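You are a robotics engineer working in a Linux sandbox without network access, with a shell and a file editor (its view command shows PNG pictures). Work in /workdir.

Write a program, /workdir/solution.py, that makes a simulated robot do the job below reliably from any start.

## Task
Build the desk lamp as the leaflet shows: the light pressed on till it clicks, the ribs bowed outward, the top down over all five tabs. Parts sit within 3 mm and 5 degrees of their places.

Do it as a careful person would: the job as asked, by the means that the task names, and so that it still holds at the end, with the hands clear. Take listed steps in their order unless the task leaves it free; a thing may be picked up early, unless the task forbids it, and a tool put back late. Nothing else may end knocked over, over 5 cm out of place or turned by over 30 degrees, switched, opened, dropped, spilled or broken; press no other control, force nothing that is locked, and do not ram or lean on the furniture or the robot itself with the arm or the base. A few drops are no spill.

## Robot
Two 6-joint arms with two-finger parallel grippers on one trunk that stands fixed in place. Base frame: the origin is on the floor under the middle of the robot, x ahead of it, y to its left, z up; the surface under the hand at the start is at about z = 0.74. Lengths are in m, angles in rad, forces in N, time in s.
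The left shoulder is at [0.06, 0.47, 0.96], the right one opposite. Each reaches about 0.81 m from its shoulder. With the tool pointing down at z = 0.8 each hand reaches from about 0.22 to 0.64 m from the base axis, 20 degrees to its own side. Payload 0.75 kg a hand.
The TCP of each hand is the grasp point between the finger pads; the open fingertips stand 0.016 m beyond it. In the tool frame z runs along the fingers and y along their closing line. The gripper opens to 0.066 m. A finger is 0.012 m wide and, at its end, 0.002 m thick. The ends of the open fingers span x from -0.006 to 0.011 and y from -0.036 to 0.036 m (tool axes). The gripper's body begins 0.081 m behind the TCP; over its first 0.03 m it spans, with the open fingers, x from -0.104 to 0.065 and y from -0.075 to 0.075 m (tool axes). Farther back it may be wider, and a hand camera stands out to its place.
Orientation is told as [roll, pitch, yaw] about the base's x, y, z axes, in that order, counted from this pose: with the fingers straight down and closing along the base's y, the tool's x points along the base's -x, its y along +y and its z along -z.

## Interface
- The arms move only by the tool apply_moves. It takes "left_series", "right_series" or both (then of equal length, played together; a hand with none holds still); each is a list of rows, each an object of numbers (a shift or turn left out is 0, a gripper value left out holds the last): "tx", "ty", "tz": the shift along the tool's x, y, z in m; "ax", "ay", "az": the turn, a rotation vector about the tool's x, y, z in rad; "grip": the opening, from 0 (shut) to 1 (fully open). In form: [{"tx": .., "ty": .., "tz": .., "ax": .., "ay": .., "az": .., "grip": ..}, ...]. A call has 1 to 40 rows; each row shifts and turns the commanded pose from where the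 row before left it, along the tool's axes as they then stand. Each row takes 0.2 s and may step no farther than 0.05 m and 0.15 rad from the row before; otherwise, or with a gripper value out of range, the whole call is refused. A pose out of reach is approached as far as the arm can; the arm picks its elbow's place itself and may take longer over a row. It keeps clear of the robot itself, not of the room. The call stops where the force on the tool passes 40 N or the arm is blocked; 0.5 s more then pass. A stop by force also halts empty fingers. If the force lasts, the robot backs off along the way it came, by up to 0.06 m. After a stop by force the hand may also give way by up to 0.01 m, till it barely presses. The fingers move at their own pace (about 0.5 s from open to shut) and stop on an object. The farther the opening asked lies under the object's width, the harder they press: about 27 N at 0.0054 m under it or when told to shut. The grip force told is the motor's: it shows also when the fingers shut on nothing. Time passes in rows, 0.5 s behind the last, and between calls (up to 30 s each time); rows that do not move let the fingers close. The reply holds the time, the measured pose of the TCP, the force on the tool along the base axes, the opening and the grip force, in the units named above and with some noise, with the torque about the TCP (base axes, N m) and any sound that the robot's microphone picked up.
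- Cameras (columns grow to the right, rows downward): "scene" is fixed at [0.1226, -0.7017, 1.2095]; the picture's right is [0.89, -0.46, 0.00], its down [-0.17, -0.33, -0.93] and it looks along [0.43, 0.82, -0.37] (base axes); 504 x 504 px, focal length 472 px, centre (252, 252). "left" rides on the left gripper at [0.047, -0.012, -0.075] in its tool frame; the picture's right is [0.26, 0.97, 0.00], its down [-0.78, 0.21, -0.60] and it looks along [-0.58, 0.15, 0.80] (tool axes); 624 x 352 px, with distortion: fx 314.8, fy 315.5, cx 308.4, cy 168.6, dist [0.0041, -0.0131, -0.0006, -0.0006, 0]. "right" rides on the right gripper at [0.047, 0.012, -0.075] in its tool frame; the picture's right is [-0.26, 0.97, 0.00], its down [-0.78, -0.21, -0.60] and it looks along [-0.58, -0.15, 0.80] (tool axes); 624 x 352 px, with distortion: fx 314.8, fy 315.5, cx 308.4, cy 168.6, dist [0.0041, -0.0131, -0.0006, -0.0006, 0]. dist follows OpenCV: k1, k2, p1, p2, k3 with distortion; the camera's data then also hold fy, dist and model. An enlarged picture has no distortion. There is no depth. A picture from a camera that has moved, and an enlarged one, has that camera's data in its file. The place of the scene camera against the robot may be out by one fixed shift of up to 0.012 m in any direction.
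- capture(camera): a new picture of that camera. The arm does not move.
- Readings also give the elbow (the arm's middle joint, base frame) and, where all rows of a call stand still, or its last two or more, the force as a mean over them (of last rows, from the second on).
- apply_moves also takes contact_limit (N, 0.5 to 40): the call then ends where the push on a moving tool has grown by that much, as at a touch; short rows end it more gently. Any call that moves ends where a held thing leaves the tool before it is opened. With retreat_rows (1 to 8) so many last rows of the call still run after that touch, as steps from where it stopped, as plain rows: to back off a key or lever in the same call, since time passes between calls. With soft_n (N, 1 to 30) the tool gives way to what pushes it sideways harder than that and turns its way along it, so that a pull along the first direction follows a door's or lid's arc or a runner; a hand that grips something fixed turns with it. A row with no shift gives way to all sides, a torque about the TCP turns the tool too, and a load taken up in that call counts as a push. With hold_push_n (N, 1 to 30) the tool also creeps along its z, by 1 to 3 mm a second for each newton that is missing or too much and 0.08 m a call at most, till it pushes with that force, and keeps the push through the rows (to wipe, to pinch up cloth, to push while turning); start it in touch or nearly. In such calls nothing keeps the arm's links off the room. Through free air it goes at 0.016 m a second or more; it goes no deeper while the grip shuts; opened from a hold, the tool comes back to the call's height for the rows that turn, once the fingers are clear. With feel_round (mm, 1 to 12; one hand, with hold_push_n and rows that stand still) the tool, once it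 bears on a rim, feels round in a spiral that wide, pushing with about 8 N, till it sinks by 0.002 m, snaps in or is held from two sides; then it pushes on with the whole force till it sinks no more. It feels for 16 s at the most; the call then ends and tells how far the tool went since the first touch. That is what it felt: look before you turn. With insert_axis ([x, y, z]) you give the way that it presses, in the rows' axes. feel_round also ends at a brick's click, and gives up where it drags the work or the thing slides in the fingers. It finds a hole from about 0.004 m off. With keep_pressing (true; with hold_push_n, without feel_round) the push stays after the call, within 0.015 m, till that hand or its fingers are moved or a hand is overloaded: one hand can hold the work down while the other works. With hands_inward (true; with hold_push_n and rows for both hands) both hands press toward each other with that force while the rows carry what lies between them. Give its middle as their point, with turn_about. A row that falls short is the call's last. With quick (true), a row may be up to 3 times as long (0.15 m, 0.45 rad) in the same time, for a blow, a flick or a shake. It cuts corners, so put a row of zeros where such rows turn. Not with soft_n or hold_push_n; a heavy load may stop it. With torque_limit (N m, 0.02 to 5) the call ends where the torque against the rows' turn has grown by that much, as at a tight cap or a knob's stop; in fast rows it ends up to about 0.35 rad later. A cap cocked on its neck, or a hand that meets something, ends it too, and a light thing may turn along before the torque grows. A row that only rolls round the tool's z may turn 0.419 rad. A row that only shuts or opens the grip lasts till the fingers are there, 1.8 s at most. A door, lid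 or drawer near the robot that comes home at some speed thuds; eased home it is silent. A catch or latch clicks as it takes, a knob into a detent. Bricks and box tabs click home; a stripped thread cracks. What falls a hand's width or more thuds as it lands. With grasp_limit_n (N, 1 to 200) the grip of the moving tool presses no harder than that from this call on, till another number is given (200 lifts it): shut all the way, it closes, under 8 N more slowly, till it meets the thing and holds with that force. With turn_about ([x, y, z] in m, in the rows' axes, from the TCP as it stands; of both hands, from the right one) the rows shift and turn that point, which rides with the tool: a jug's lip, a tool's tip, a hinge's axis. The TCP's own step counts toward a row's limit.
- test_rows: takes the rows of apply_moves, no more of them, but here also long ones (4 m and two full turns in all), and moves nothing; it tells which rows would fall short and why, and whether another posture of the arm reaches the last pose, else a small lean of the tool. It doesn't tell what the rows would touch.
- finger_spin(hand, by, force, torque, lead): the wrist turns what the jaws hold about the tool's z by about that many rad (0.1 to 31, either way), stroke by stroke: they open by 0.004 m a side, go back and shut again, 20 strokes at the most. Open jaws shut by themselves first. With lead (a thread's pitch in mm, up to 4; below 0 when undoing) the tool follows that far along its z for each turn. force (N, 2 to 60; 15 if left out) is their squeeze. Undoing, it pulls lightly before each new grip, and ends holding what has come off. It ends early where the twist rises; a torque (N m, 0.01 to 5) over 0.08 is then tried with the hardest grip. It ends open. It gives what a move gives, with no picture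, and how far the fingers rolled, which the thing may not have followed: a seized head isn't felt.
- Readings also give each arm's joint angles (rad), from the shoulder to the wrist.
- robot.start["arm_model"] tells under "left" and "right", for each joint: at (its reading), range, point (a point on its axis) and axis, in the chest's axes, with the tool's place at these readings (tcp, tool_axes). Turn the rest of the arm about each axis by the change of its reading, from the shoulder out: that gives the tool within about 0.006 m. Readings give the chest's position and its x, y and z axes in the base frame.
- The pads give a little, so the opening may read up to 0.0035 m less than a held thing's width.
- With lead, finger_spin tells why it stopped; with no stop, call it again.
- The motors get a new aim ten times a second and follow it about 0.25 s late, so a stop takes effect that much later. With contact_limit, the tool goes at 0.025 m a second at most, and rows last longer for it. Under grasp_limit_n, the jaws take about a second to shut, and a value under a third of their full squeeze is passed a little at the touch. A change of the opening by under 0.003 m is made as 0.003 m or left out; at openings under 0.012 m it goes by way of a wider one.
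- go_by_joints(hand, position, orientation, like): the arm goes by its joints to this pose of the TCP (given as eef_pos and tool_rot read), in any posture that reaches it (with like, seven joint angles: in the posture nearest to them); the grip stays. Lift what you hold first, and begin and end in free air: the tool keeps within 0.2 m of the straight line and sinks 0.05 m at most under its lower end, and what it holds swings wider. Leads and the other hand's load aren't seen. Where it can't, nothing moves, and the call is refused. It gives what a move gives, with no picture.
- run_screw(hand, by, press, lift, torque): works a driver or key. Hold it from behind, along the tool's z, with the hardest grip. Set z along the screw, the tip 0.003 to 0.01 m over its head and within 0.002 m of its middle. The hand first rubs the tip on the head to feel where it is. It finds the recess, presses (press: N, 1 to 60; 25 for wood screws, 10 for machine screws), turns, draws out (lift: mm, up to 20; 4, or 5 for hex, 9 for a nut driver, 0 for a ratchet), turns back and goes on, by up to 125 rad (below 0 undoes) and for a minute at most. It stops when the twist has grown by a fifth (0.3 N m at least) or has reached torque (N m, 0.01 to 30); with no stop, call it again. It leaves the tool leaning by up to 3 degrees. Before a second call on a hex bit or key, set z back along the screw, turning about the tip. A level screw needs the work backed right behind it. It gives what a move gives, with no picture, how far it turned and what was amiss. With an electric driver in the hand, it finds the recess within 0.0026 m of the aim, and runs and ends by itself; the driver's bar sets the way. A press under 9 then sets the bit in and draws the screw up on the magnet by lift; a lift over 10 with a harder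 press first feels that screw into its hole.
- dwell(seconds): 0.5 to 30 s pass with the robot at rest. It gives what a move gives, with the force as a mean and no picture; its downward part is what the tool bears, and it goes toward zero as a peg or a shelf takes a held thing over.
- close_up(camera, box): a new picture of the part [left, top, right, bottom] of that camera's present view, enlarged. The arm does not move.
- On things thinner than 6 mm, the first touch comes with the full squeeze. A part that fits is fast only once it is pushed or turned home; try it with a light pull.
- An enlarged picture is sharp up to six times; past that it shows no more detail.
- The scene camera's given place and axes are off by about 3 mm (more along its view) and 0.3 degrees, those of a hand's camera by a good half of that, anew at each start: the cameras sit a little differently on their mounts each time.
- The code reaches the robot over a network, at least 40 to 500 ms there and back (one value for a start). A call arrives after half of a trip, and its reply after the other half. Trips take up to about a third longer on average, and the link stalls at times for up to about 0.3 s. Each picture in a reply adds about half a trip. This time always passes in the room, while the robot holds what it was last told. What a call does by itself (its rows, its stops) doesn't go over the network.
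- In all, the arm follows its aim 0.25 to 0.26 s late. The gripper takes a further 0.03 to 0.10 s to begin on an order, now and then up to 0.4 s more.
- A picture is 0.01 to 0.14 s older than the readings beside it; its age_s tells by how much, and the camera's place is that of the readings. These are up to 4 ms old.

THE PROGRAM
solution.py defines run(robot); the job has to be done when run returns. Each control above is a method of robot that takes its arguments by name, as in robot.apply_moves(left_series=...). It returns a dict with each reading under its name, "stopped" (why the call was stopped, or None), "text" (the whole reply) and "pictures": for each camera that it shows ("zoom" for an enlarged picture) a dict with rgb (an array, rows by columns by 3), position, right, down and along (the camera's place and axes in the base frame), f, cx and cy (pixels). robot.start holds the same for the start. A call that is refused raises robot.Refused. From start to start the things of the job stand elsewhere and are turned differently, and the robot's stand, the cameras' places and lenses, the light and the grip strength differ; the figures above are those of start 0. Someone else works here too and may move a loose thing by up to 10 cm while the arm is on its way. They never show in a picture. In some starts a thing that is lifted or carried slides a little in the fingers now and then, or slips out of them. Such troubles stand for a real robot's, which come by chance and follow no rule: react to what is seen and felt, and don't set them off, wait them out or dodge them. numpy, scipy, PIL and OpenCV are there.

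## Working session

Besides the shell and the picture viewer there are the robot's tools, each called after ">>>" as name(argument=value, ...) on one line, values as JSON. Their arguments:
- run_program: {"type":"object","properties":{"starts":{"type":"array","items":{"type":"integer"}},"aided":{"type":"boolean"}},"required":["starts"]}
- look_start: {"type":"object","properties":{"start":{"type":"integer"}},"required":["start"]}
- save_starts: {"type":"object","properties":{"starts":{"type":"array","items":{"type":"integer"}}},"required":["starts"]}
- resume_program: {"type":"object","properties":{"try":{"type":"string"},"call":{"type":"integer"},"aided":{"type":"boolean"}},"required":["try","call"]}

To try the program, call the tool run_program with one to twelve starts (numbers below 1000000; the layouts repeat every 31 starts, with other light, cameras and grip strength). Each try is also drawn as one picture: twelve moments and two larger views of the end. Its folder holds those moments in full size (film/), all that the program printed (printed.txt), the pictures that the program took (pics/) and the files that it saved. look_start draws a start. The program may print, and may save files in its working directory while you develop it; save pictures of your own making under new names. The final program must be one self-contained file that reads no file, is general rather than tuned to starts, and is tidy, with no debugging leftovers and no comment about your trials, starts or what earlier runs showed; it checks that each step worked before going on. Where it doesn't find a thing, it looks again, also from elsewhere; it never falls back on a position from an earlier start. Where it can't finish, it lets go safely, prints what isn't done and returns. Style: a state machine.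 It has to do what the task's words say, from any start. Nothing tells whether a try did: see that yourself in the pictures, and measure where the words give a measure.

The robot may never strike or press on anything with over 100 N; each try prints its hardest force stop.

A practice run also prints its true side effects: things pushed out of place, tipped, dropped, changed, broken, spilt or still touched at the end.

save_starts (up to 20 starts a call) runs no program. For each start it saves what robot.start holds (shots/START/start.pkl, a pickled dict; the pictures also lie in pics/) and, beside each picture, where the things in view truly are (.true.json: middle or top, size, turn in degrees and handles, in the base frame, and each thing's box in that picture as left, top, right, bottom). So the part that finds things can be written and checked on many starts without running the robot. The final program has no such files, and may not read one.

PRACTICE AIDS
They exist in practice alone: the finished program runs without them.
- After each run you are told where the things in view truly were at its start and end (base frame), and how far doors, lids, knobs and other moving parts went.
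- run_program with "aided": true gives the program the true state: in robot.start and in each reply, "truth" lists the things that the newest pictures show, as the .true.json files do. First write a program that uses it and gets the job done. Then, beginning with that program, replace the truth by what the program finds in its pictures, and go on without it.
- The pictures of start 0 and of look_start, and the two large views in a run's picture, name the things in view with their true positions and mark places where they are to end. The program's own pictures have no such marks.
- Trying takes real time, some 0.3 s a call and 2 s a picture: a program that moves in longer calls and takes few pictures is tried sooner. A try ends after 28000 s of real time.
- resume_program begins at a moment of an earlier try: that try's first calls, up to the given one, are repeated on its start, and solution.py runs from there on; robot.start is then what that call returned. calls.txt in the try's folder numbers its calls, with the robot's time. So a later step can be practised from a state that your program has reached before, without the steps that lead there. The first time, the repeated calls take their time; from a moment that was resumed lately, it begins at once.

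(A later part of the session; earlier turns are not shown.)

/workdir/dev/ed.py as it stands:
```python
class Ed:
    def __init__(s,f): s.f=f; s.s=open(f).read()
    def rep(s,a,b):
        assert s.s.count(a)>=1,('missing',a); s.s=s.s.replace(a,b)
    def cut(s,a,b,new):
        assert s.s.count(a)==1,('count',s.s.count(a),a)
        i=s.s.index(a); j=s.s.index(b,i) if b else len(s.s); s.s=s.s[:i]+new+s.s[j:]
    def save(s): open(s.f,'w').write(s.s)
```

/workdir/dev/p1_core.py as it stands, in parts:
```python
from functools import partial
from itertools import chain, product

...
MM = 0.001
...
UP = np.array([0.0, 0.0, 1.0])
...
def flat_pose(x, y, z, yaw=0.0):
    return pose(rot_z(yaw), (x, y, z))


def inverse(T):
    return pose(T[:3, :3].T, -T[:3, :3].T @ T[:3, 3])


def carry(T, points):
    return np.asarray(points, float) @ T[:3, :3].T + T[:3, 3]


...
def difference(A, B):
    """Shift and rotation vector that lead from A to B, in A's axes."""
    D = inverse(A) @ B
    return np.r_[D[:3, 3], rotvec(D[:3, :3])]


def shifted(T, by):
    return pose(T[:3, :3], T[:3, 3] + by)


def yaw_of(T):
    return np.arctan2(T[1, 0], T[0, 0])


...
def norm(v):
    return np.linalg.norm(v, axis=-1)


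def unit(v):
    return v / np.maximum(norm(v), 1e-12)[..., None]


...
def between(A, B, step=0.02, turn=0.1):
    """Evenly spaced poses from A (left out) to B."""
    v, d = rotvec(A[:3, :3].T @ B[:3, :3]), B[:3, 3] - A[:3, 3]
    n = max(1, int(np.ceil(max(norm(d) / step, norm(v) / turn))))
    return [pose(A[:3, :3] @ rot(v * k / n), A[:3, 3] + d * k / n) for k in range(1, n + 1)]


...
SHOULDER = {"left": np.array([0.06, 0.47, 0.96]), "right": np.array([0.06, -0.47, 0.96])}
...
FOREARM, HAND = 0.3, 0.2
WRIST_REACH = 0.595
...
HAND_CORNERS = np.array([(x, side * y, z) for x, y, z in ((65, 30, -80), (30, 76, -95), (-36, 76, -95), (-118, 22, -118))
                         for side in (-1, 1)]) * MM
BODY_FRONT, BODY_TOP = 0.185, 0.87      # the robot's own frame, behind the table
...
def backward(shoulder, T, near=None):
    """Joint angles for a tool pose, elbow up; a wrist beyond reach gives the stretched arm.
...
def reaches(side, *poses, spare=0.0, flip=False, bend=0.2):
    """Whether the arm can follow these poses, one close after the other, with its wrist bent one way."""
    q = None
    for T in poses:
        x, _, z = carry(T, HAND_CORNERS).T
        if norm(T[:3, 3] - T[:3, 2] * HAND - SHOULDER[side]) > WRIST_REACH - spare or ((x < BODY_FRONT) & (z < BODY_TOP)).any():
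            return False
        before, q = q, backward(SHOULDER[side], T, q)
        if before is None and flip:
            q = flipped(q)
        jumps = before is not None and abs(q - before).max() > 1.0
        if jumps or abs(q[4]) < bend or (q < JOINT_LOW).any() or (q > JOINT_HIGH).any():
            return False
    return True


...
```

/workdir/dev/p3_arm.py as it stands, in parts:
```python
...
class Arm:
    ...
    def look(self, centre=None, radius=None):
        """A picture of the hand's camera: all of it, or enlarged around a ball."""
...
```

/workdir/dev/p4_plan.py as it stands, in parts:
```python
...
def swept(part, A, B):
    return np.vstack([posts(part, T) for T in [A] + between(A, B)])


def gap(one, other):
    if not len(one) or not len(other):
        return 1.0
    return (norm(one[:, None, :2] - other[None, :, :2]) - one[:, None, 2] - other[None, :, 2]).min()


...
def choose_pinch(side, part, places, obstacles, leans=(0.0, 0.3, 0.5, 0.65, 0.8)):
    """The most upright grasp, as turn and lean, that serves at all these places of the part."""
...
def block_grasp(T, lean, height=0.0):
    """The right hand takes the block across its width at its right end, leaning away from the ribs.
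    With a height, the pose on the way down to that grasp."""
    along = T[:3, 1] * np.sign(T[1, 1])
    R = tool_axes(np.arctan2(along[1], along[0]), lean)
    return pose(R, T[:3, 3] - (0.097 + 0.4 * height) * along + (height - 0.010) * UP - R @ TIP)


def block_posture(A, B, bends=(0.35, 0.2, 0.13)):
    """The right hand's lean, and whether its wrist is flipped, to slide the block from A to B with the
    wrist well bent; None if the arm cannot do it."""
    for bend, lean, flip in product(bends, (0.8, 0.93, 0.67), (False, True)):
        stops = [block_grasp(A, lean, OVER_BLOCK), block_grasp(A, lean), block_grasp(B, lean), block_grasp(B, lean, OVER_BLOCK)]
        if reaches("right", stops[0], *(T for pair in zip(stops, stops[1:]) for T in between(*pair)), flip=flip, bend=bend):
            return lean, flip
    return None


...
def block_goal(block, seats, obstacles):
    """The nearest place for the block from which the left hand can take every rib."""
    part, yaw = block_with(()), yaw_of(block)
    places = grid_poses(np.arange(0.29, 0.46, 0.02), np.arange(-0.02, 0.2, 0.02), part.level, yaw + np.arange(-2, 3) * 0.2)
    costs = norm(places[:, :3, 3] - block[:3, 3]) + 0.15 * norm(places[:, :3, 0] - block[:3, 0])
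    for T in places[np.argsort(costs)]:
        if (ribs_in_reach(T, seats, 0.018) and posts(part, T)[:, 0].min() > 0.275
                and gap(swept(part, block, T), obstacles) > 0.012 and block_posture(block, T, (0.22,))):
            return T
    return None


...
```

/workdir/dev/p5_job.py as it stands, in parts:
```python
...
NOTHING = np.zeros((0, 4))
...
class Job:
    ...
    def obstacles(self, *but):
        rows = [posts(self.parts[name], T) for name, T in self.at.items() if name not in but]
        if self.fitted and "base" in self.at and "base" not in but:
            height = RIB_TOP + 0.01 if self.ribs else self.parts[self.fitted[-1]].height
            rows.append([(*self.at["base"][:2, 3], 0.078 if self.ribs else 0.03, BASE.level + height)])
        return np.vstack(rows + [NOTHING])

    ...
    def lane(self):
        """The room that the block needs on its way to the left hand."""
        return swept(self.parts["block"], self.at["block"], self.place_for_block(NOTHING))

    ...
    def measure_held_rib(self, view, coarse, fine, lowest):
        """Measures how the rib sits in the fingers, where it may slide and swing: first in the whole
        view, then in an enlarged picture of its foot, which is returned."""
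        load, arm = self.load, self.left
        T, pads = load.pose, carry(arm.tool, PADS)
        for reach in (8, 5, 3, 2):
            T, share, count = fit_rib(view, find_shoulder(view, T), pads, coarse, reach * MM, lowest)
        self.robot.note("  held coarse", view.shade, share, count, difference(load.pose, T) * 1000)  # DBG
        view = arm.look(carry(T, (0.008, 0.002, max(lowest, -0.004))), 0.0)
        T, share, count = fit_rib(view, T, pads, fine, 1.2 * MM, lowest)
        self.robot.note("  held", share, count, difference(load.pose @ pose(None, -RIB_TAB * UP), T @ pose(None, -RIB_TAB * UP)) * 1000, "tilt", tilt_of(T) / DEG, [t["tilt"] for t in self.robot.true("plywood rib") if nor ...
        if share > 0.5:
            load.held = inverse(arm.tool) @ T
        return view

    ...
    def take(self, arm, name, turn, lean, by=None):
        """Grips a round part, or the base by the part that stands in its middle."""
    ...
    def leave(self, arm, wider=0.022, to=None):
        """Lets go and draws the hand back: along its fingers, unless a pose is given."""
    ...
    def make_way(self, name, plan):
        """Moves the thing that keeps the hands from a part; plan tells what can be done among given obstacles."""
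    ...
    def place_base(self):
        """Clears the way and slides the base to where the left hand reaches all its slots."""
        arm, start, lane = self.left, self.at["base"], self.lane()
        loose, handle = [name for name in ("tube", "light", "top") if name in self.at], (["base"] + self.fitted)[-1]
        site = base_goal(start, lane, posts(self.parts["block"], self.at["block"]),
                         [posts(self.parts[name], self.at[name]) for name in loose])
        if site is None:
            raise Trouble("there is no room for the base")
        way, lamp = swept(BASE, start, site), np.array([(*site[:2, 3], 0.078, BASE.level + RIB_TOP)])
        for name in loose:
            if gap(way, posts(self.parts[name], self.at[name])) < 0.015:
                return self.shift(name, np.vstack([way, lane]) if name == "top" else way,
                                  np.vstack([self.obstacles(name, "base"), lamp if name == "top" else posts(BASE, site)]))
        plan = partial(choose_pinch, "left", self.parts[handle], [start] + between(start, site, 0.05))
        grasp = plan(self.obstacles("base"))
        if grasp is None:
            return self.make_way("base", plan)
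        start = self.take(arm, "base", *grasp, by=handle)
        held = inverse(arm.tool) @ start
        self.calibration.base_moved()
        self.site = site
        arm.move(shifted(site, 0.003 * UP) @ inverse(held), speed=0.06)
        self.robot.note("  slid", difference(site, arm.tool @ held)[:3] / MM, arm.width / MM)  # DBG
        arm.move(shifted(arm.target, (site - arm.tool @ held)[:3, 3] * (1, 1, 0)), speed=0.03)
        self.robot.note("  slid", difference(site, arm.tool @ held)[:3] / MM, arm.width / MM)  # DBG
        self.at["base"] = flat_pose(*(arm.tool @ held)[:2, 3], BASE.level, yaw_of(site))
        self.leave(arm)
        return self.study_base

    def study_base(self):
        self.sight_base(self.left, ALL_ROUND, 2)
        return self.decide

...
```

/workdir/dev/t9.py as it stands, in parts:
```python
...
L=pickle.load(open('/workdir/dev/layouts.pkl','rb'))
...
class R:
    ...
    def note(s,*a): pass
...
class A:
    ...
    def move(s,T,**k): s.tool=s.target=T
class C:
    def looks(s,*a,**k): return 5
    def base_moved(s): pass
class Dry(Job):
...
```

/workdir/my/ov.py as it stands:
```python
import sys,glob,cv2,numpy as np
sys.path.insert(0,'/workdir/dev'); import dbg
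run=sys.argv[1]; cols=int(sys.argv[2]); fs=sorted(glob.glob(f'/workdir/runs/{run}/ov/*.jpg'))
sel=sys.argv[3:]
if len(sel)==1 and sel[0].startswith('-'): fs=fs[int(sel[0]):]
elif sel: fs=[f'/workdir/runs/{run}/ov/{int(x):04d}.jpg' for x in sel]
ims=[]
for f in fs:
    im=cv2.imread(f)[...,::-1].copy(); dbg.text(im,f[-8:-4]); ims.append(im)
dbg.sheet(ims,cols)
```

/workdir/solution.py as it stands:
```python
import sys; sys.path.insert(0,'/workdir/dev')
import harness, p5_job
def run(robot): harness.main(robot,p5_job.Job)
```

```bash
cd /workdir/runs; grep -E "==|held|sink|stands|slid|slot|base here|before|rib |TROUBLE|>>" 047_start7/notes.txt | cut -c1-170 | sed -n 1,140p
```

```text
0|0 == survey real 0
43|58 == decide real 111
43|58 == place_base real 111
64|108 == decide real 173
64|108 == place_base real 173
80|137   slid [-6.5 1.7 -1.1] 15.6
81|139   slid [-0.54 0.87 -0.97] 15.6
85|145 == study_base real 229
105|176 == decide real 277
105|176 == take_part real 277
125|209 == decide real 323
125|209 == take_part real 323
140|230 == press_light real 352
143|236   base here 0.947 89 [-0.7 0.9 -0.5 0.7 1.9 -2.0]
143|236   held 0.800 56 [0.2 -0.0 -0.1 0.8 -11.5 -0.0]
146|242   sink 3.0 [0.3 -0.4 5.1] [-0.07 -0.12 -0.04] [-1.6 -0.1 2.9]
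150|248   >> None | heard: snap
154|253 == decide real 393
154|253 == take_part real 393
168|273 == set_round real 423
171|279   base here 0.825 66 [0.2 0.4 -0.5 -0.6 2.4 1.4]
171|279   held 0.893 108 [-0.1 0.1 0.0 -1.5 -3.4 0.2]
175|287   sink 15.0 [-0.5 1.1 13.8] [0.26 0.24 0.10] [0.1 -0.2 -1.8]
176|289   sink 11.0 [-0.7 1.0 10.1] [0.12 0.17 0.11] [-0.9 0.2 -1.7]
177|291   sink -3.5 [-0.09 -1.06 0.83] [-0.19 0.10 0.17] [-3.8 1.3 6.8]
185|301 == decide real 471
185|301 == fetch_block real 471
202|333   slid block [-1.2 1.2 -2.3] [0.28 -0.06 -0.20] 59.6
207|338 == decide real 534
207|338 == take_rib real 534
216|354   rib 0.618 47 [1.18 0.60 -0.36] [0.03 0.06 -0.31]
220|362   before [-0.6 -0.5 -0.6 -2.3 1.3 1.8]
221|362   held coarse 0.369 0.772 112 [0.9 0.2 1.1 -5.8 0.1 -24.0]
222|362   held 0.982 55 [0.5 0.0 1.1 -4.9 0.1 -18.7] tilt 0.383 [0]
223|366 == set_rib real 573
226|376   base here 0.935 72 [-0.1 0.0 -0.2 -2.9 -5.3 0.1]
226|376   held coarse 0.396 0.598 110 [0.6 -0.0 -0.3 -0.0 -9.5 0.1]
227|376   held 0.852 104 [0.6 -0.2 -0.3 3.0 -7.3 14.6] tilt 0.288 [1]
227|376   slot 0.986 69 [-0.6 -0.4 0.0 0.0 0.0 1.8]
231|385   sink 10.5 [1.0 0.6 11.0] [0.08 -0.18 -0.08] [-0.20 0.80 -1.20]
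232|387   sink 6.5 [0.6 1.1 6.0] [-0.07 -0.31 -0.05] [1.0 -0.5 -1.8]
233|389   sink -3.0 [0.91 0.88 -0.51] [-0.17 -0.40 -0.03] [-1.8 0.1 0.2]
238|395   stands 0.901 236 [0.6 0.5 -1.6] [0.11 -0.24 -0.08]
238|395 == decide real 627
238|395 == take_rib real 627
246|408   rib 0.654 51 [2.3 -0.1 -0.9] [-0.01 0.21 -0.08]
250|417   before [0.0 1.1 -0.9 1.8 -0.0 1.4]
251|417   held coarse 0.421 0.810 119 [0.1 1.1 0.4 10.1 -0.0 -25.8]
252|417   held 0.984 60 [-0.1 0.9 0.4 7.4 -0.0 -16.6] tilt 0.514 [1]
253|420 == set_rib real 664
256|429   base here 0.909 80 [-0.0 0.2 -0.4 2.6 -1.9 0.2]
256|429   held coarse 0.111 0.544 98 [0.3 -0.1 0.1 -0.4 -4.2 -0.0]
257|429   held 0.910 122 [0.3 -1.0 0.1 -9.0 -2.9 13.0] tilt 0.732 [1]
257|429   slot 0.986 142 [0.21 -0.02 0.03 -0.00 0.11 -0.22]
260|436   sink 10.5 [0.8 -0.1 9.1] [0.09 -0.17 0.18] [0.80 0.00 -1.40]
261|438   sink 6.5 [-0.1 -0.3 5.4] [0.10 -0.06 -0.24] [-0.20 0.90 -0.80]
262|440   sink -3.0 [0.27 -1.43 -0.16] [-0.09 -0.07 -0.29] [-2.7 0.9 7.5]
267|446   stands 0.878 216 [2.6 0.0 -1.2] [-0.0 -1.6 -0.3]
267|446 == decide real 714
267|446 == take_rib real 714
275|458   rib 0.679 53 [2.2 0.5 -0.9] [-0.05 0.15 0.09]
279|466   before [-0.0 -0.0 0.6 2.4 -2.5 1.4]
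280|466   held coarse 0.450 0.764 107 [0.7 0.6 0.7 0.4 -0.0 -24.6]
281|466   held 0.918 56 [0.5 0.4 0.7 1.2 -0.0 -16.1] tilt 0.154 [0]
282|470 == set_rib real 750
285|477   base here 0.947 71 [-0.4 -0.2 -0.2 1.5 2.5 2.9]
285|477   held coarse 0.371 0.568 100 [0.09 -0.04 -0.20 -0.18 -1.01 -0.05]
286|477   held 0.858 109 [0.1 -0.6 -0.2 -3.5 -0.8 13.1] tilt 0.300 [0]
286|477   slot 0.986 69 [-0.06 -0.07 0.00 -0.00 -0.00 -1.37]
290|486   sink 10.5 [0.8 -1.0 11.4] [-0.13 -0.14 -0.14] [0.0 -0.2 -1.6]
291|488   sink 6.5 [0.7 -0.8 7.6] [-0.06 -0.05 -0.12] [-0.40 -0.10 -0.60]
292|490   sink -3.0 [0.24 -0.28 -0.95] [0.04 0.15 -0.10] [-2.5 1.1 3.0]
297|496   stands 0.839 214 [0.0 -0.6 -1.8] [-0.13 -0.05 -0.24]
297|496 == decide real 802
297|496 == take_rib real 802
306|510   rib 0.627 47 [0.8 2.4 0.4] [0.08 0.01 -0.39]
310|518   before [-1.0 2.7 0.6 -3.8 1.0 -1.3]
311|518   held coarse 0.453 0.797 114 [2.6 0.8 4.6 2.8 0.1 -28.1]
312|518   held 0.941 48 [2.3 0.7 4.6 2.5 0.1 -22.4] tilt 0.009 [0]
313|522 == set_rib real 835
316|529   base here 0.975 79 [-0.3 -0.3 -0.4 -3.5 3.0 1.0]
316|529   held coarse 0.453 0.605 115 [0.5 -0.1 -0.3 -0.1 -4.9 -0.2]
317|529   held 0.951 98 [0.0 -0.8 -0.3 -5.0 2.4 17.1] tilt 0.607 [1]
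317|529   slot 0.861 124 [0.1 -0.1 0.0 -0.0 -0.0 -3.3]
320|536   sink 10.5 [-0.0 -0.4 9.5] [0.03 -0.05 0.08] [-0.60 -0.30 -0.40]
321|537   sink 6.5 [-0.1 -1.2 6.6] [-0.13 -0.01 0.16] [1.10 -1.00 -1.30]
322|539   sink -3.0 [0.13 0.35 -0.27] [0.34 -0.04 0.16] [-0.8 0.3 3.9]
327|545   stands 0.879 225 [-0.55 -0.14 -1.00] [0.02 0.36 0.02]
327|545 == decide real 881
327|545 == take_rib real 881
335|556   rib 0.605 46 [2.2 0.4 -0.5] [-0.00 0.18 -0.97]
338|562   before [0.4 0.1 1.5 -2.0 1.0 2.1]
339|562   held coarse 0.508 0.786 110 [0.8 0.7 0.6 3.3 -0.0 -22.9]
340|562   held 0.967 58 [0.6 0.5 0.6 2.7 -0.0 -14.5] tilt 0.034 [0]
341|566 == set_rib real 909
344|575   base here 0.938 30 [-0.23 -0.47 -0.15 -0.41 -1.34 0.93]
344|575   held coarse 0.303 0.678 122 [0.14 -0.10 -0.18 -0.42 -0.93 -0.09]
345|575   held 0.967 117 [0.1 -0.6 -0.2 -4.6 0.4 11.8] tilt 0.196 [0]
345|575   slot 0.988 79 [0.48 -0.26 0.02 0.00 0.10 0.54]
349|585   sink 10.5 [0.6 0.3 14.2] [0.12 -0.27 0.23] [-1.4 0.8 4.8]
352|588   base here 0.912 31 [-0.20 -0.26 0.03 -1.00 -0.77 0.08]
352|588   held coarse 0.232 0.814 149 [-2.1 -0.1 0.4 -0.6 33.7 -0.3]
353|588   held 0.944 101 [-3.1 -0.1 0.5 -1.4 40.9 0.6] tilt 2.5 [3]
353|588   slot 1.000 82 [-0.09 0.07 0.00 -0.00 -0.00 -0.98]
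357|597   sink 10.5 [-0.2 0.2 10.6] [0.06 0.10 0.14] [-0.10 0.70 0.10]
358|599   sink 6.5 [0.1 0.5 6.6] [0.09 0.10 0.15] [-0.90 0.90 -0.80]
359|600   sink -3.0 [-0.27 0.60 -0.59] [0.17 -0.00 0.07] [-1.9 1.0 4.9]
364|606   stands 0.891 253 [0.07 0.55 -0.23] [0.11 -0.06 -0.10]
364|606 == decide real 988
364|606 == take_part real 988
379|630 == set_round real 1022
382|637   held 0.847 83 [-0.0 0.0 -0.1 0.7 -1.9 0.3]
386|645   sink 7.0 [1.1 1.4 4.6] [0.21 -0.17 -0.04] [0.00 -0.20 -1.30]
387|647   sink 3.0 [1.2 2.1 0.2] [0.36 -0.27 -0.03] [0.9 -1.9 -1.5]
388|649   sink -3.5 [0.27 -0.11 -0.99] [-0.26 0.10 0.01] [-0.6 -1.1 5.0]
394|656 == decide real 1068
394|656 == return_block real 1068
410|684   slid block [2.1 -3.6 2.0] [0.01 0.13 0.40] 59.4
415|689 == decide real 1122
415|689 == finish real 1122
```

```bash
cd /workdir && python3 my/ov.py 047_start7 2 221 222 226 227; grep -E "held|sink|stands|slid|TROUBLE|>>" runs/047_start12/notes.txt | cut -c1-170
```

```text
68|123   slid [-9.0 -4.9 1.1] 15.5
69|125   slid [-3.8 -1.4 0.9] 15.5
104|181 !! TROUBLE take_part the light is not where it was
147|259   held 0.870 60 [0.2 0.1 -0.2 7.3 -8.8 -0.1]
151|267   sink 3.0 [-0.0 0.0 6.1] [0.07 0.03 -0.18] [-1.6 0.8 5.7]
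155|273   >> None | heard: snap
176|305   held 0.935 116 [-0.1 0.0 -0.1 2.6 1.0 -1.9]
179|311   sink 15.0 [-0.5 0.7 14.8] [0.18 0.09 -0.12] [-0.20 -0.10 -1.30]
180|313   sink 11.0 [-0.5 1.3 11.1] [0.13 0.03 -0.16] [-0.50 0.10 -0.90]
181|315   sink -3.5 [0.59 -0.96 1.09] [-0.18 -0.09 -0.06] [-0.8 0.2 5.2]
206|354   slid block [-0.8 1.2 -2.3] [0.58 0.26 -0.11] 59.6
224|382   held coarse 0.505 0.745 114 [0.3 -0.2 0.6 2.8 -0.0 11.3]
225|382   held 0.988 84 [0.2 -0.1 0.6 2.8 -0.0 8.1] tilt 0.101 [0]
229|395   held coarse 0.430 0.594 117 [0.2 -0.1 -0.1 -0.6 -3.1 -0.1]
230|395   held 0.955 127 [-0.0 -0.3 -0.1 -5.9 0.1 -4.9] tilt 0.414 [0]
234|404   sink 10.5 [1.5 -1.4 13.7] [-0.23 -0.30 -0.09] [-1.2 -0.2 3.8]
235|406   sink 6.5 [3.0 -2.6 13.4] [-0.55 -0.66 -0.08] [-2.1 0.7 8.0]
238|410   held coarse 0.389 0.687 134 [-1.8 0.0 0.8 0.4 27.1 -0.1]
239|410   held 0.993 136 [-2.2 0.1 0.8 0.9 27.4 -1.3] tilt 1.136 [1]
242|416   sink 10.5 [2.3 -1.4 14.6] [-0.45 -0.52 -0.08] [-2.8 1.0 2.9]
245|420   held coarse 0.411 0.708 136 [-0.7 0.0 0.1 0.3 11.1 -0.1]
246|420   held 0.963 131 [-1.0 -0.0 0.1 -0.3 12.2 -0.3] tilt 0.245 [0]
249|427   sink 10.5 [1.1 -0.6 10.9] [-0.20 -0.24 0.05] [0.00 -0.40 -0.10]
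250|429   sink 6.5 [1.2 -0.2 6.5] [-0.19 -0.23 0.06] [-0.1 0.7 -2.2]
251|431   sink -3.0 [1.5 -0.7 -0.0] [-0.25 -0.25 0.07] [-1.6 0.8 2.7]
256|437   stands 0.823 241 [1.1 -0.8 -2.1] [-0.09 -0.34 -0.20]
269|459   held coarse 0.450 0.748 113 [-0.4 -0.4 0.9 -1.6 -0.0 6.4]
270|459   held 0.934 85 [-0.5 -0.3 0.9 -0.6 -0.0 6.6] tilt 0.256 [0]
274|471   held coarse 0.182 0.716 139 [0.3 0.0 0.2 -0.4 -5.2 -0.1]
275|471   held 0.985 132 [0.2 -0.1 0.3 -2.9 -2.6 -4.6] tilt 0.303 [0]
279|480   sink 10.5 [0.2 1.3 9.7] [0.05 -0.00 0.21] [1.3 0.2 -2.1]
280|482   sink 6.5 [0.3 1.5 5.8] [-0.02 0.02 0.21] [1.2 0.7 -2.0]
281|484   sink -3.0 [-0.18 0.03 0.18] [-0.27 0.11 0.17] [-3.5 0.9 2.3]
286|490   stands 0.900 269 [-0.93 0.25 -1.48] [-0.15 0.22 -0.14]
299|510   held coarse 0.566 0.755 114 [1.9 -1.3 1.5 -16.2 -0.0 2.9]
300|510   held 0.956 65 [1.9 -1.3 1.5 -12.8 0.0 4.8] tilt 0.538 [0]
304|522   held coarse 0.419 0.591 120 [-0.1 0.1 0.0 0.7 2.2 0.1]
305|522   held 0.940 125 [-0.1 0.6 -0.0 8.0 1.5 1.3] tilt 0.428 [1]
309|531   sink 10.5 [0.4 -0.6 8.9] [-0.02 -0.15 0.19] [0.2 -0.9 -1.6]
310|532   sink 6.5 [0.1 -0.6 5.2] [-0.01 -0.09 0.20] [2.1 0.2 0.1]
311|534   sink -3.0 [-0.34 -0.35 -0.18] [0.05 0.05 0.23] [-2.8 1.0 6.3]
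316|540   stands 0.805 202 [-0.27 -0.70 -0.84] [-0.25 0.53 0.04]
328|558   held coarse 0.420 0.669 97 [1.3 0.5 1.3 5.8 -0.0 -7.7]
329|558   held 0.979 93 [1.1 0.2 1.3 2.9 -0.1 -0.0] tilt 0.456 [0]
333|570   held coarse 0.319 0.565 105 [0.08 -0.08 -0.19 -0.63 -1.08 -0.13]
334|570   held 0.955 127 [-0.0 -0.6 -0.2 -7.5 0.1 -0.3] tilt 0.401 [1]
337|578   sink 10.5 [0.1 1.3 13.7] [0.26 -0.01 -0.10] [0.0 -1.2 1.8]
338|579   sink 6.5 [0.1 0.7 6.6] [0.22 -0.02 -0.07] [1.30 -0.30 -0.70]
339|581   sink -3.0 [0.05 0.85 0.36] [0.25 -0.00 -0.09] [-1.0 -0.8 2.8]
344|587   stands 0.831 285 [-0.02 -0.45 -1.09] [-0.16 0.33 -0.28]
357|608   held coarse 0.373 0.752 115 [-0.3 -0.3 1.2 1.4 -0.0 10.9]
358|608   held 0.972 69 [-0.4 -0.0 1.2 4.9 -0.0 9.6] tilt 0.076 [0]
362|622   held coarse 0.209 0.576 114 [0.03 -0.06 0.21 -0.52 -0.32 -0.08]
363|622   held 0.948 128 [0.1 -0.4 0.2 -7.9 -1.1 -6.9] tilt 0.481 [0]
366|629   sink 10.5 [1.5 0.7 14.3] [0.02 -0.20 0.03] [-1.3 -0.3 4.9]
369|632   held coarse 0.265 0.704 138 [-0.4 -0.0 -0.1 -0.1 6.4 -0.2]
370|632   held 0.955 128 [-0.7 -0.1 -0.1 -2.4 9.2 -1.9] tilt 0.800 [1]
373|640   sink 10.5 [0.6 0.8 13.9] [0.14 -0.23 0.01] [-0.9 0.2 3.0]
374|641   sink 6.5 [0.2 0.7 6.6] [0.13 -0.08 -0.02] [0.0 0.2 -1.5]
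375|643   sink -3.0 [0.86 1.17 0.24] [0.18 -0.11 -0.02] [-0.9 0.8 5.7]
380|649   stands 0.867 254 [-0.34 0.21 -0.05] [-0.07 0.29 -0.20]
418|712   held 0.845 87 [-0.0 0.0 -0.1 1.9 -4.7 -1.7]
422|721   sink 7.0 [-0.3 1.0 5.8] [-0.11 0.22 0.02] [0.40 -1.20 -1.00]
423|723   sink 3.0 [-1.1 0.4 1.6] [-0.11 0.25 -0.04] [0.40 0.00 -1.40]
424|725   sink -3.5 [0.45 0.87 -0.51] [0.11 -0.27 -0.03] [-0.7 -0.4 1.8]
446|758   slid block [2.1 -3.7 3.2] [-0.41 0.06 0.52] 59.6
```

View /workdir/my/m1.png

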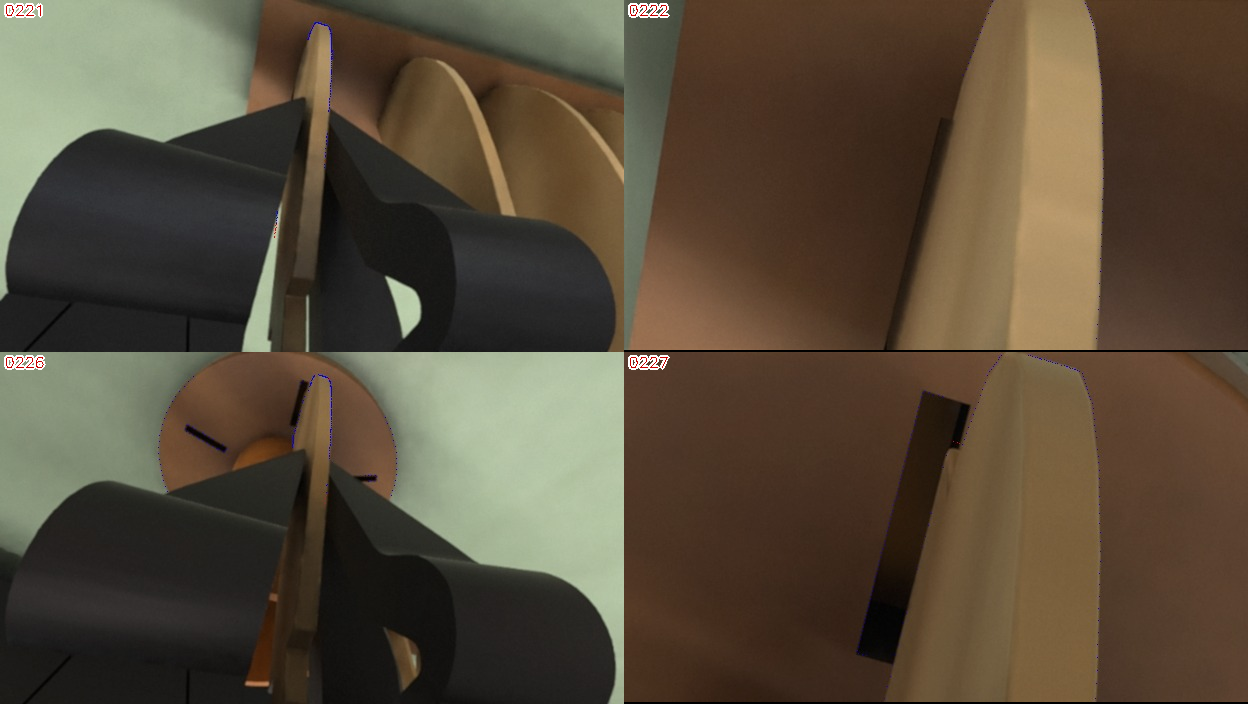

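```bash
cd /workdir/dev && python3 - <<'E'
from ed import Ed
e=Ed('p5_job.py')
e.rep("view = arm.look(carry(T, (0.008, 0.002, max(lowest, -0.004))), 0.0)","view = arm.look(carry(T, (0.009, 0.002, -0.004)), 0.018)")
e.save()
E
cat > t23.py <<'E'
from t9 import *
k=23
j=Dry(L[k],np.random.default_rng(k+100),0.003,'top'); st=j.decide
while st is not None:
    if st==j.return_block:
        block,home=j.at['block'],j.block_home
        print(block[:2,3],yaw_of(block)/DEG,home[:2,3],yaw_of(home)/DEG,j.at['base'][:2,3])
        for short, turn in product((0.0, 0.015), (0.0, 0.15, -0.15)):
            goal = shifted(home, short * unit(block[:3, 3] - home[:3, 3])) @ flat_pose(0, 0, 0, turn)
            print(block_posture(block,goal),block_posture(block,block),block_posture(goal,goal),gap(swept(j.parts["block"], block, goal), j.obstacles("block")))
        for lean in (0.8,0.93,0.67):
            T=block_grasp(block,lean); print(lean,backward(SHOULDER['right'],T),carry(T,HAND_CORNERS)[:,0].min())
            T=block_grasp(block,lean,0.07); print(lean,backward(SHOULDER['right'],T),carry(T,HAND_CORNERS)[:,0].min())
    st=st()
E
python3 t23.py
```

```text
[0.29 0.04] 170.96450934422504 [ 0.37 -0.1 ] 174.0 [0.44 0.28]
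None None (0.8, False) 0.08694386348128082
None None (0.8, False) 0.08694386348128082
None None (0.8, False) 0.08694386348128082
None None (0.8, False) 0.08694386348128082
None None (0.8, False) 0.08694386348128082
None None (0.8, False) 0.08694386348128082
0.8 [ 0.94  0.57  2.19  2.36  0.48 -2.76] 0.1850746649866336
0.8 [ 0.9   0.3   2.3   2.03  0.41 -2.44] 0.18067737033410325
0.93 [ 0.91  0.62  2.23  2.49  0.69 -2.93] 0.18402501132368537
0.93 [ 0.86  0.34  2.36  2.29  0.59 -2.73] 0.179627716671155
0.67 [ 0.97  0.54  2.12  2.04  0.3  -2.41] 0.1863852123375678
0.67 [ 0.93  0.28  2.23  1.48  0.29 -1.87] 0.18198791768503744
```

```bash
cd /workdir/dev && python3 - <<'E'
from ed import Ed
e=Ed('p1_core.py')
e.rep('''        x, _, z = carry(T, HAND_CORNERS).T
        if norm(T[:3, 3] - T[:3, 2] * HAND - SHOULDER[side]) > WRIST_REACH - spare or ((x < BODY_FRONT) & (z < BODY_TOP)).any():
            return False
''','''        x, _, z = carry(T, HAND_CORNERS).T
        if ((x < BODY_FRONT + spare) & (z < BODY_TOP)).any():
            return False
        if norm(T[:3, 3] - T[:3, 2] * HAND - SHOULDER[side]) > WRIST_REACH - spare:
            return False
''')
e.save()
e=Ed('p4_plan.py')
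e.rep("def block_posture(A, B, bends=(0.35, 0.2, 0.13)):","def block_posture(A, B, bends=(0.35, 0.2, 0.13), spare=0.0):")
e.rep('''        if reaches("right", stops[0], *(T for pair in zip(stops, stops[1:]) for T in between(*pair)), flip=flip, bend=bend):
''','''        way = [stops[0]] + [T for pair in zip(stops, stops[1:]) for T in between(*pair)]
        if reaches("right", *way, spare=spare, flip=flip, bend=bend):
''')
e.rep('''                and gap(swept(part, block, T), obstacles) > 0.012 and block_posture(block, T, (0.22,))):
''','''                and gap(swept(part, block, T), obstacles) > 0.012
                and block_posture(T, T, (0.22,), 0.012) and block_posture(block, T, (0.22,))):
''')
e.save()
e=Ed('p5_job.py')
e.rep('''        arm, start, lane = self.left, self.at["base"], self.lane()
''','''        start, lane = self.at["base"], self.lane()
''')
e.cut('''        plan = partial(choose_pinch, "left", self.parts[handle]''','''    def study_base''','''        arm, self.site = self.left, site
        if not choose_pinch("left", self.parts[handle], [start], NOTHING):      # the right hand passes it on
            arm, site = self.right, shifted(start, 0.07 * unit(site[:3, 3] - start[:3, 3]))
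        plan = partial(choose_pinch, arm.side, self.parts[handle], [start] + between(start, site, 0.05))
        grasp = plan(self.obstacles("base"))
        if grasp is None:
            return self.make_way("base", plan)
        start = self.take(arm, "base", *grasp, by=handle)
        held = inverse(arm.tool) @ start
        self.calibration.base_moved()
        arm.move(shifted(site, 0.003 * UP) @ inverse(held), speed=0.06)
        self.robot.note("  slid", difference(site, arm.tool @ held)[:3] / MM, arm.width / MM)  # DBG
        arm.move(shifted(arm.target, (site - arm.tool @ held)[:3, 3] * (1, 1, 0)), speed=0.03)
        self.robot.note("  slid", difference(site, arm.tool @ held)[:3] / MM, arm.width / MM)  # DBG
        self.at["base"] = flat_pose(*(arm.tool @ held)[:2, 3], BASE.level, yaw_of(site))
        self.leave(arm)
        return self.decide

''')
e.save()
E
sed -i 's/def looks(s,\*a,\*\*k): return 5/def looks(s,*a,**k): return 5/' t9.py
(python3 t9.py 0.003 | grep -E "FAIL|LOOP|AWAY|:r"; for s in 1 2 3; do python3 t9.py 0.003 base $s | grep -E "FAIL|LOOP|AWAY|base:r"; done) & (for s in 1 2; do for m in top tube light; do python3 t9.py 0.003 $m $s | grep -E "FAIL|LOOP|AWAY" ; done; done); wait
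```

```text
1 top:l(0,0.0)> base:l(0,0.3) K light:r(0,0.5)> K K 3.7
21 base@[ 0.54 -0.07] tube:l(0,0.0)> FAIL the hands cannot get at the base 2.2
```

```bash
cd /workdir/dev && cat > t23.py <<'E'
from t9 import *
k=21
j=Dry(L[k],np.random.default_rng(k+100),0.003,'base'); st=j.decide
try:
    while st is not None: st=st()
except Trouble as e: print(e)
print({n:(T[:2,3],round(yaw_of(T)/DEG)) for n,T in j.at.items()},j.site[:2,3])
s=j.at['base']
for side in ('left','right'):
    print(side,choose_pinch(side,BASE,[s],NOTHING),choose_pinch(side,BASE,[s],j.obstacles('base')),choose_pinch(side,BASE,[s,shifted(s,0.07*unit(j.site[:3,3]-s[:3,3]))],j.obstacles('base')))
print(choose_pinch('left',BASE,[s]+between(s,j.site,0.05),NOTHING))
E
python3 t23.py
```

```text
the hands cannot get at the base
{'base': (array([ 0.54, -0.07]), 177), 'light': (array([0.35, 0.33]), 135), 'top': (array([0.51, 0.17]), -38), 'block': (array([ 0.58, -0.24]), 148), 'tube': (array([ 0.28, -0.02]), -105)} [0.3  0.14]
left (0, 0.8) (0, 0.8) (0.3, 0.8)
right (0, 0.3) (-0.3, 0.3) (-0.3, 0.3)
None
```

```bash
cd /workdir/dev && python3 - <<'E'
from ed import Ed
e=Ed('p5_job.py')
e.cut('''        arm, self.site = self.left, site
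''','''        start = self.take(arm, "base", *grasp, by=handle)''','''        self.site, towards = site, site[:3, 3] - start[:3, 3]
        stages = [(arm, shifted(start, 0.07 * unit(towards))) for arm in self.arms.values() if norm(towards) > 0.1]

        def plan(obstacles):
            for arm, goal in [(self.left, site)] + stages:
                grasp = choose_pinch(arm.side, self.parts[handle], [start] + between(start, goal, 0.05), obstacles)
                if grasp:
                    return arm, goal, grasp
            return None

        chosen = plan(self.obstacles("base"))
        if chosen is None:
            return self.make_way("base", plan)
        arm, site, grasp = chosen
''')
e.save()
e=Ed('p1_core.py'); e.rep("from functools import partial\n",""); e.save()
E
grep -n partial p*.py; sed -n '/def place_base/,/def study_base/p' p5_job.py
(python3 t9.py 0.003 | grep -E "FAIL|LOOP|AWAY|:r|base.*base"; for s in 1 2 3; do python3 t9.py 0.003 base $s | grep -E "FAIL|LOOP|AWAY|base:r"; done) & (for s in 3; do for m in top tube light; do python3 t9.py 0.003 $m $s | grep -E "FAIL|LOOP|AWAY" ; done; done); wait
```

```text
    def place_base(self):
        """Clears the way and slides the base to where the left hand reaches all its slots."""
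        start, lane = self.at["base"], self.lane()
        loose, handle = [name for name in ("tube", "light", "top") if name in self.at], (["base"] + self.fitted)[-1]
        site = base_goal(start, lane, posts(self.parts["block"], self.at["block"]),
                         [posts(self.parts[name], self.at[name]) for name in loose])
        if site is None:
            raise Trouble("there is no room for the base")
        way, lamp = swept(BASE, start, site), np.array([(*site[:2, 3], 0.078, BASE.level + RIB_TOP)])
        for name in loose:
            if gap(way, posts(self.parts[name], self.at[name])) < 0.015:
                return self.shift(name, np.vstack([way, lane]) if name == "top" else way,
                                  np.vstack([self.obstacles(name, "base"), lamp if name == "top" else posts(BASE, site)]))
        self.site, towards = site, site[:3, 3] - start[:3, 3]
        stages = [(arm, shifted(start, 0.07 * unit(towards))) for arm in self.arms.values() if norm(towards) > 0.1]

        def plan(obstacles):
            for arm, goal in [(self.left, site)] + stages:
                grasp = choose_pinch(arm.side, self.parts[handle], [start] + between(start, goal, 0.05), obstacles)
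                if grasp:
                    return arm, goal, grasp
            return None

        chosen = plan(self.obstacles("base"))
        if chosen is None:
            return self.make_way("base", plan)
        arm, site, grasp = chosen
        start = self.take(arm, "base", *grasp, by=handle)
        held = inverse(arm.tool) @ start
        self.calibration.base_moved()
        arm.move(shifted(site, 0.003 * UP) @ inverse(held), speed=0.06)
        self.robot.note("  slid", difference(site, arm.tool @ held)[:3] / MM, arm.width / MM)  # DBG
        arm.move(shifted(arm.target, (site - arm.tool @ held)[:3, 3] * (1, 1, 0)), speed=0.03)
        self.robot.note("  slid", difference(site, arm.tool @ held)[:3] / MM, arm.width / MM)  # DBG
        self.at["base"] = flat_pose(*(arm.tool @ held)[:2, 3], BASE.level, yaw_of(site))
        self.leave(arm)
        return self.decide

    def study_base(self):
1 top:l(0,0.0)> base:l(0,0.3) K light:r(0,0.5)> K K 4.3
1 light@[ 0.65 -0.  ] top:l(0,0.0)> base:l(0,0.3) FAIL the hands cannot get at the light 1.2
```

```bash
cd /workdir/dev && cat > build.py <<'E'
#!/usr/bin/env python3
"""build.py [out]: joins the parts into one file without the development lines"""
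import sys,re
HEAD='''"""Builds the desk lamp: light, shade tube, five ribs and top, in the leaflet's order.

The hands' cameras find and measure the parts by fitting their edges, and they also tell where the
soft arms truly are. The left hand builds; the right hand slides the block of ribs within its reach
and back again. The state machine is the class Job.
"""
'''
parts=[''.join(l for l in open(f'/workdir/dev/{p}.py') if '# DBG' not in l).strip('\n') for p in ('p1_core','p2_vision','p3_arm','p4_plan','p5_job')]
s=HEAD+'\n\n\n'.join(parts)+'\n\n\ndef run(robot):\n    job = Job(robot)\n    job.run(job.survey)\n'
open(sys.argv[1] if len(sys.argv)>1 else '/workdir/dev/built.py','w').write(s)
E
chmod +x build.py; ./build.py; python3 -c "import built" ; wc built.py; python3 -m pyflakes built.py; python3 -m flake8 --version; cp /workdir/solution.py stub.py
```

```text
 1717 10679 84212 built.py
python3.13: No module named pyflakes
python3.13: No module named flake8
```

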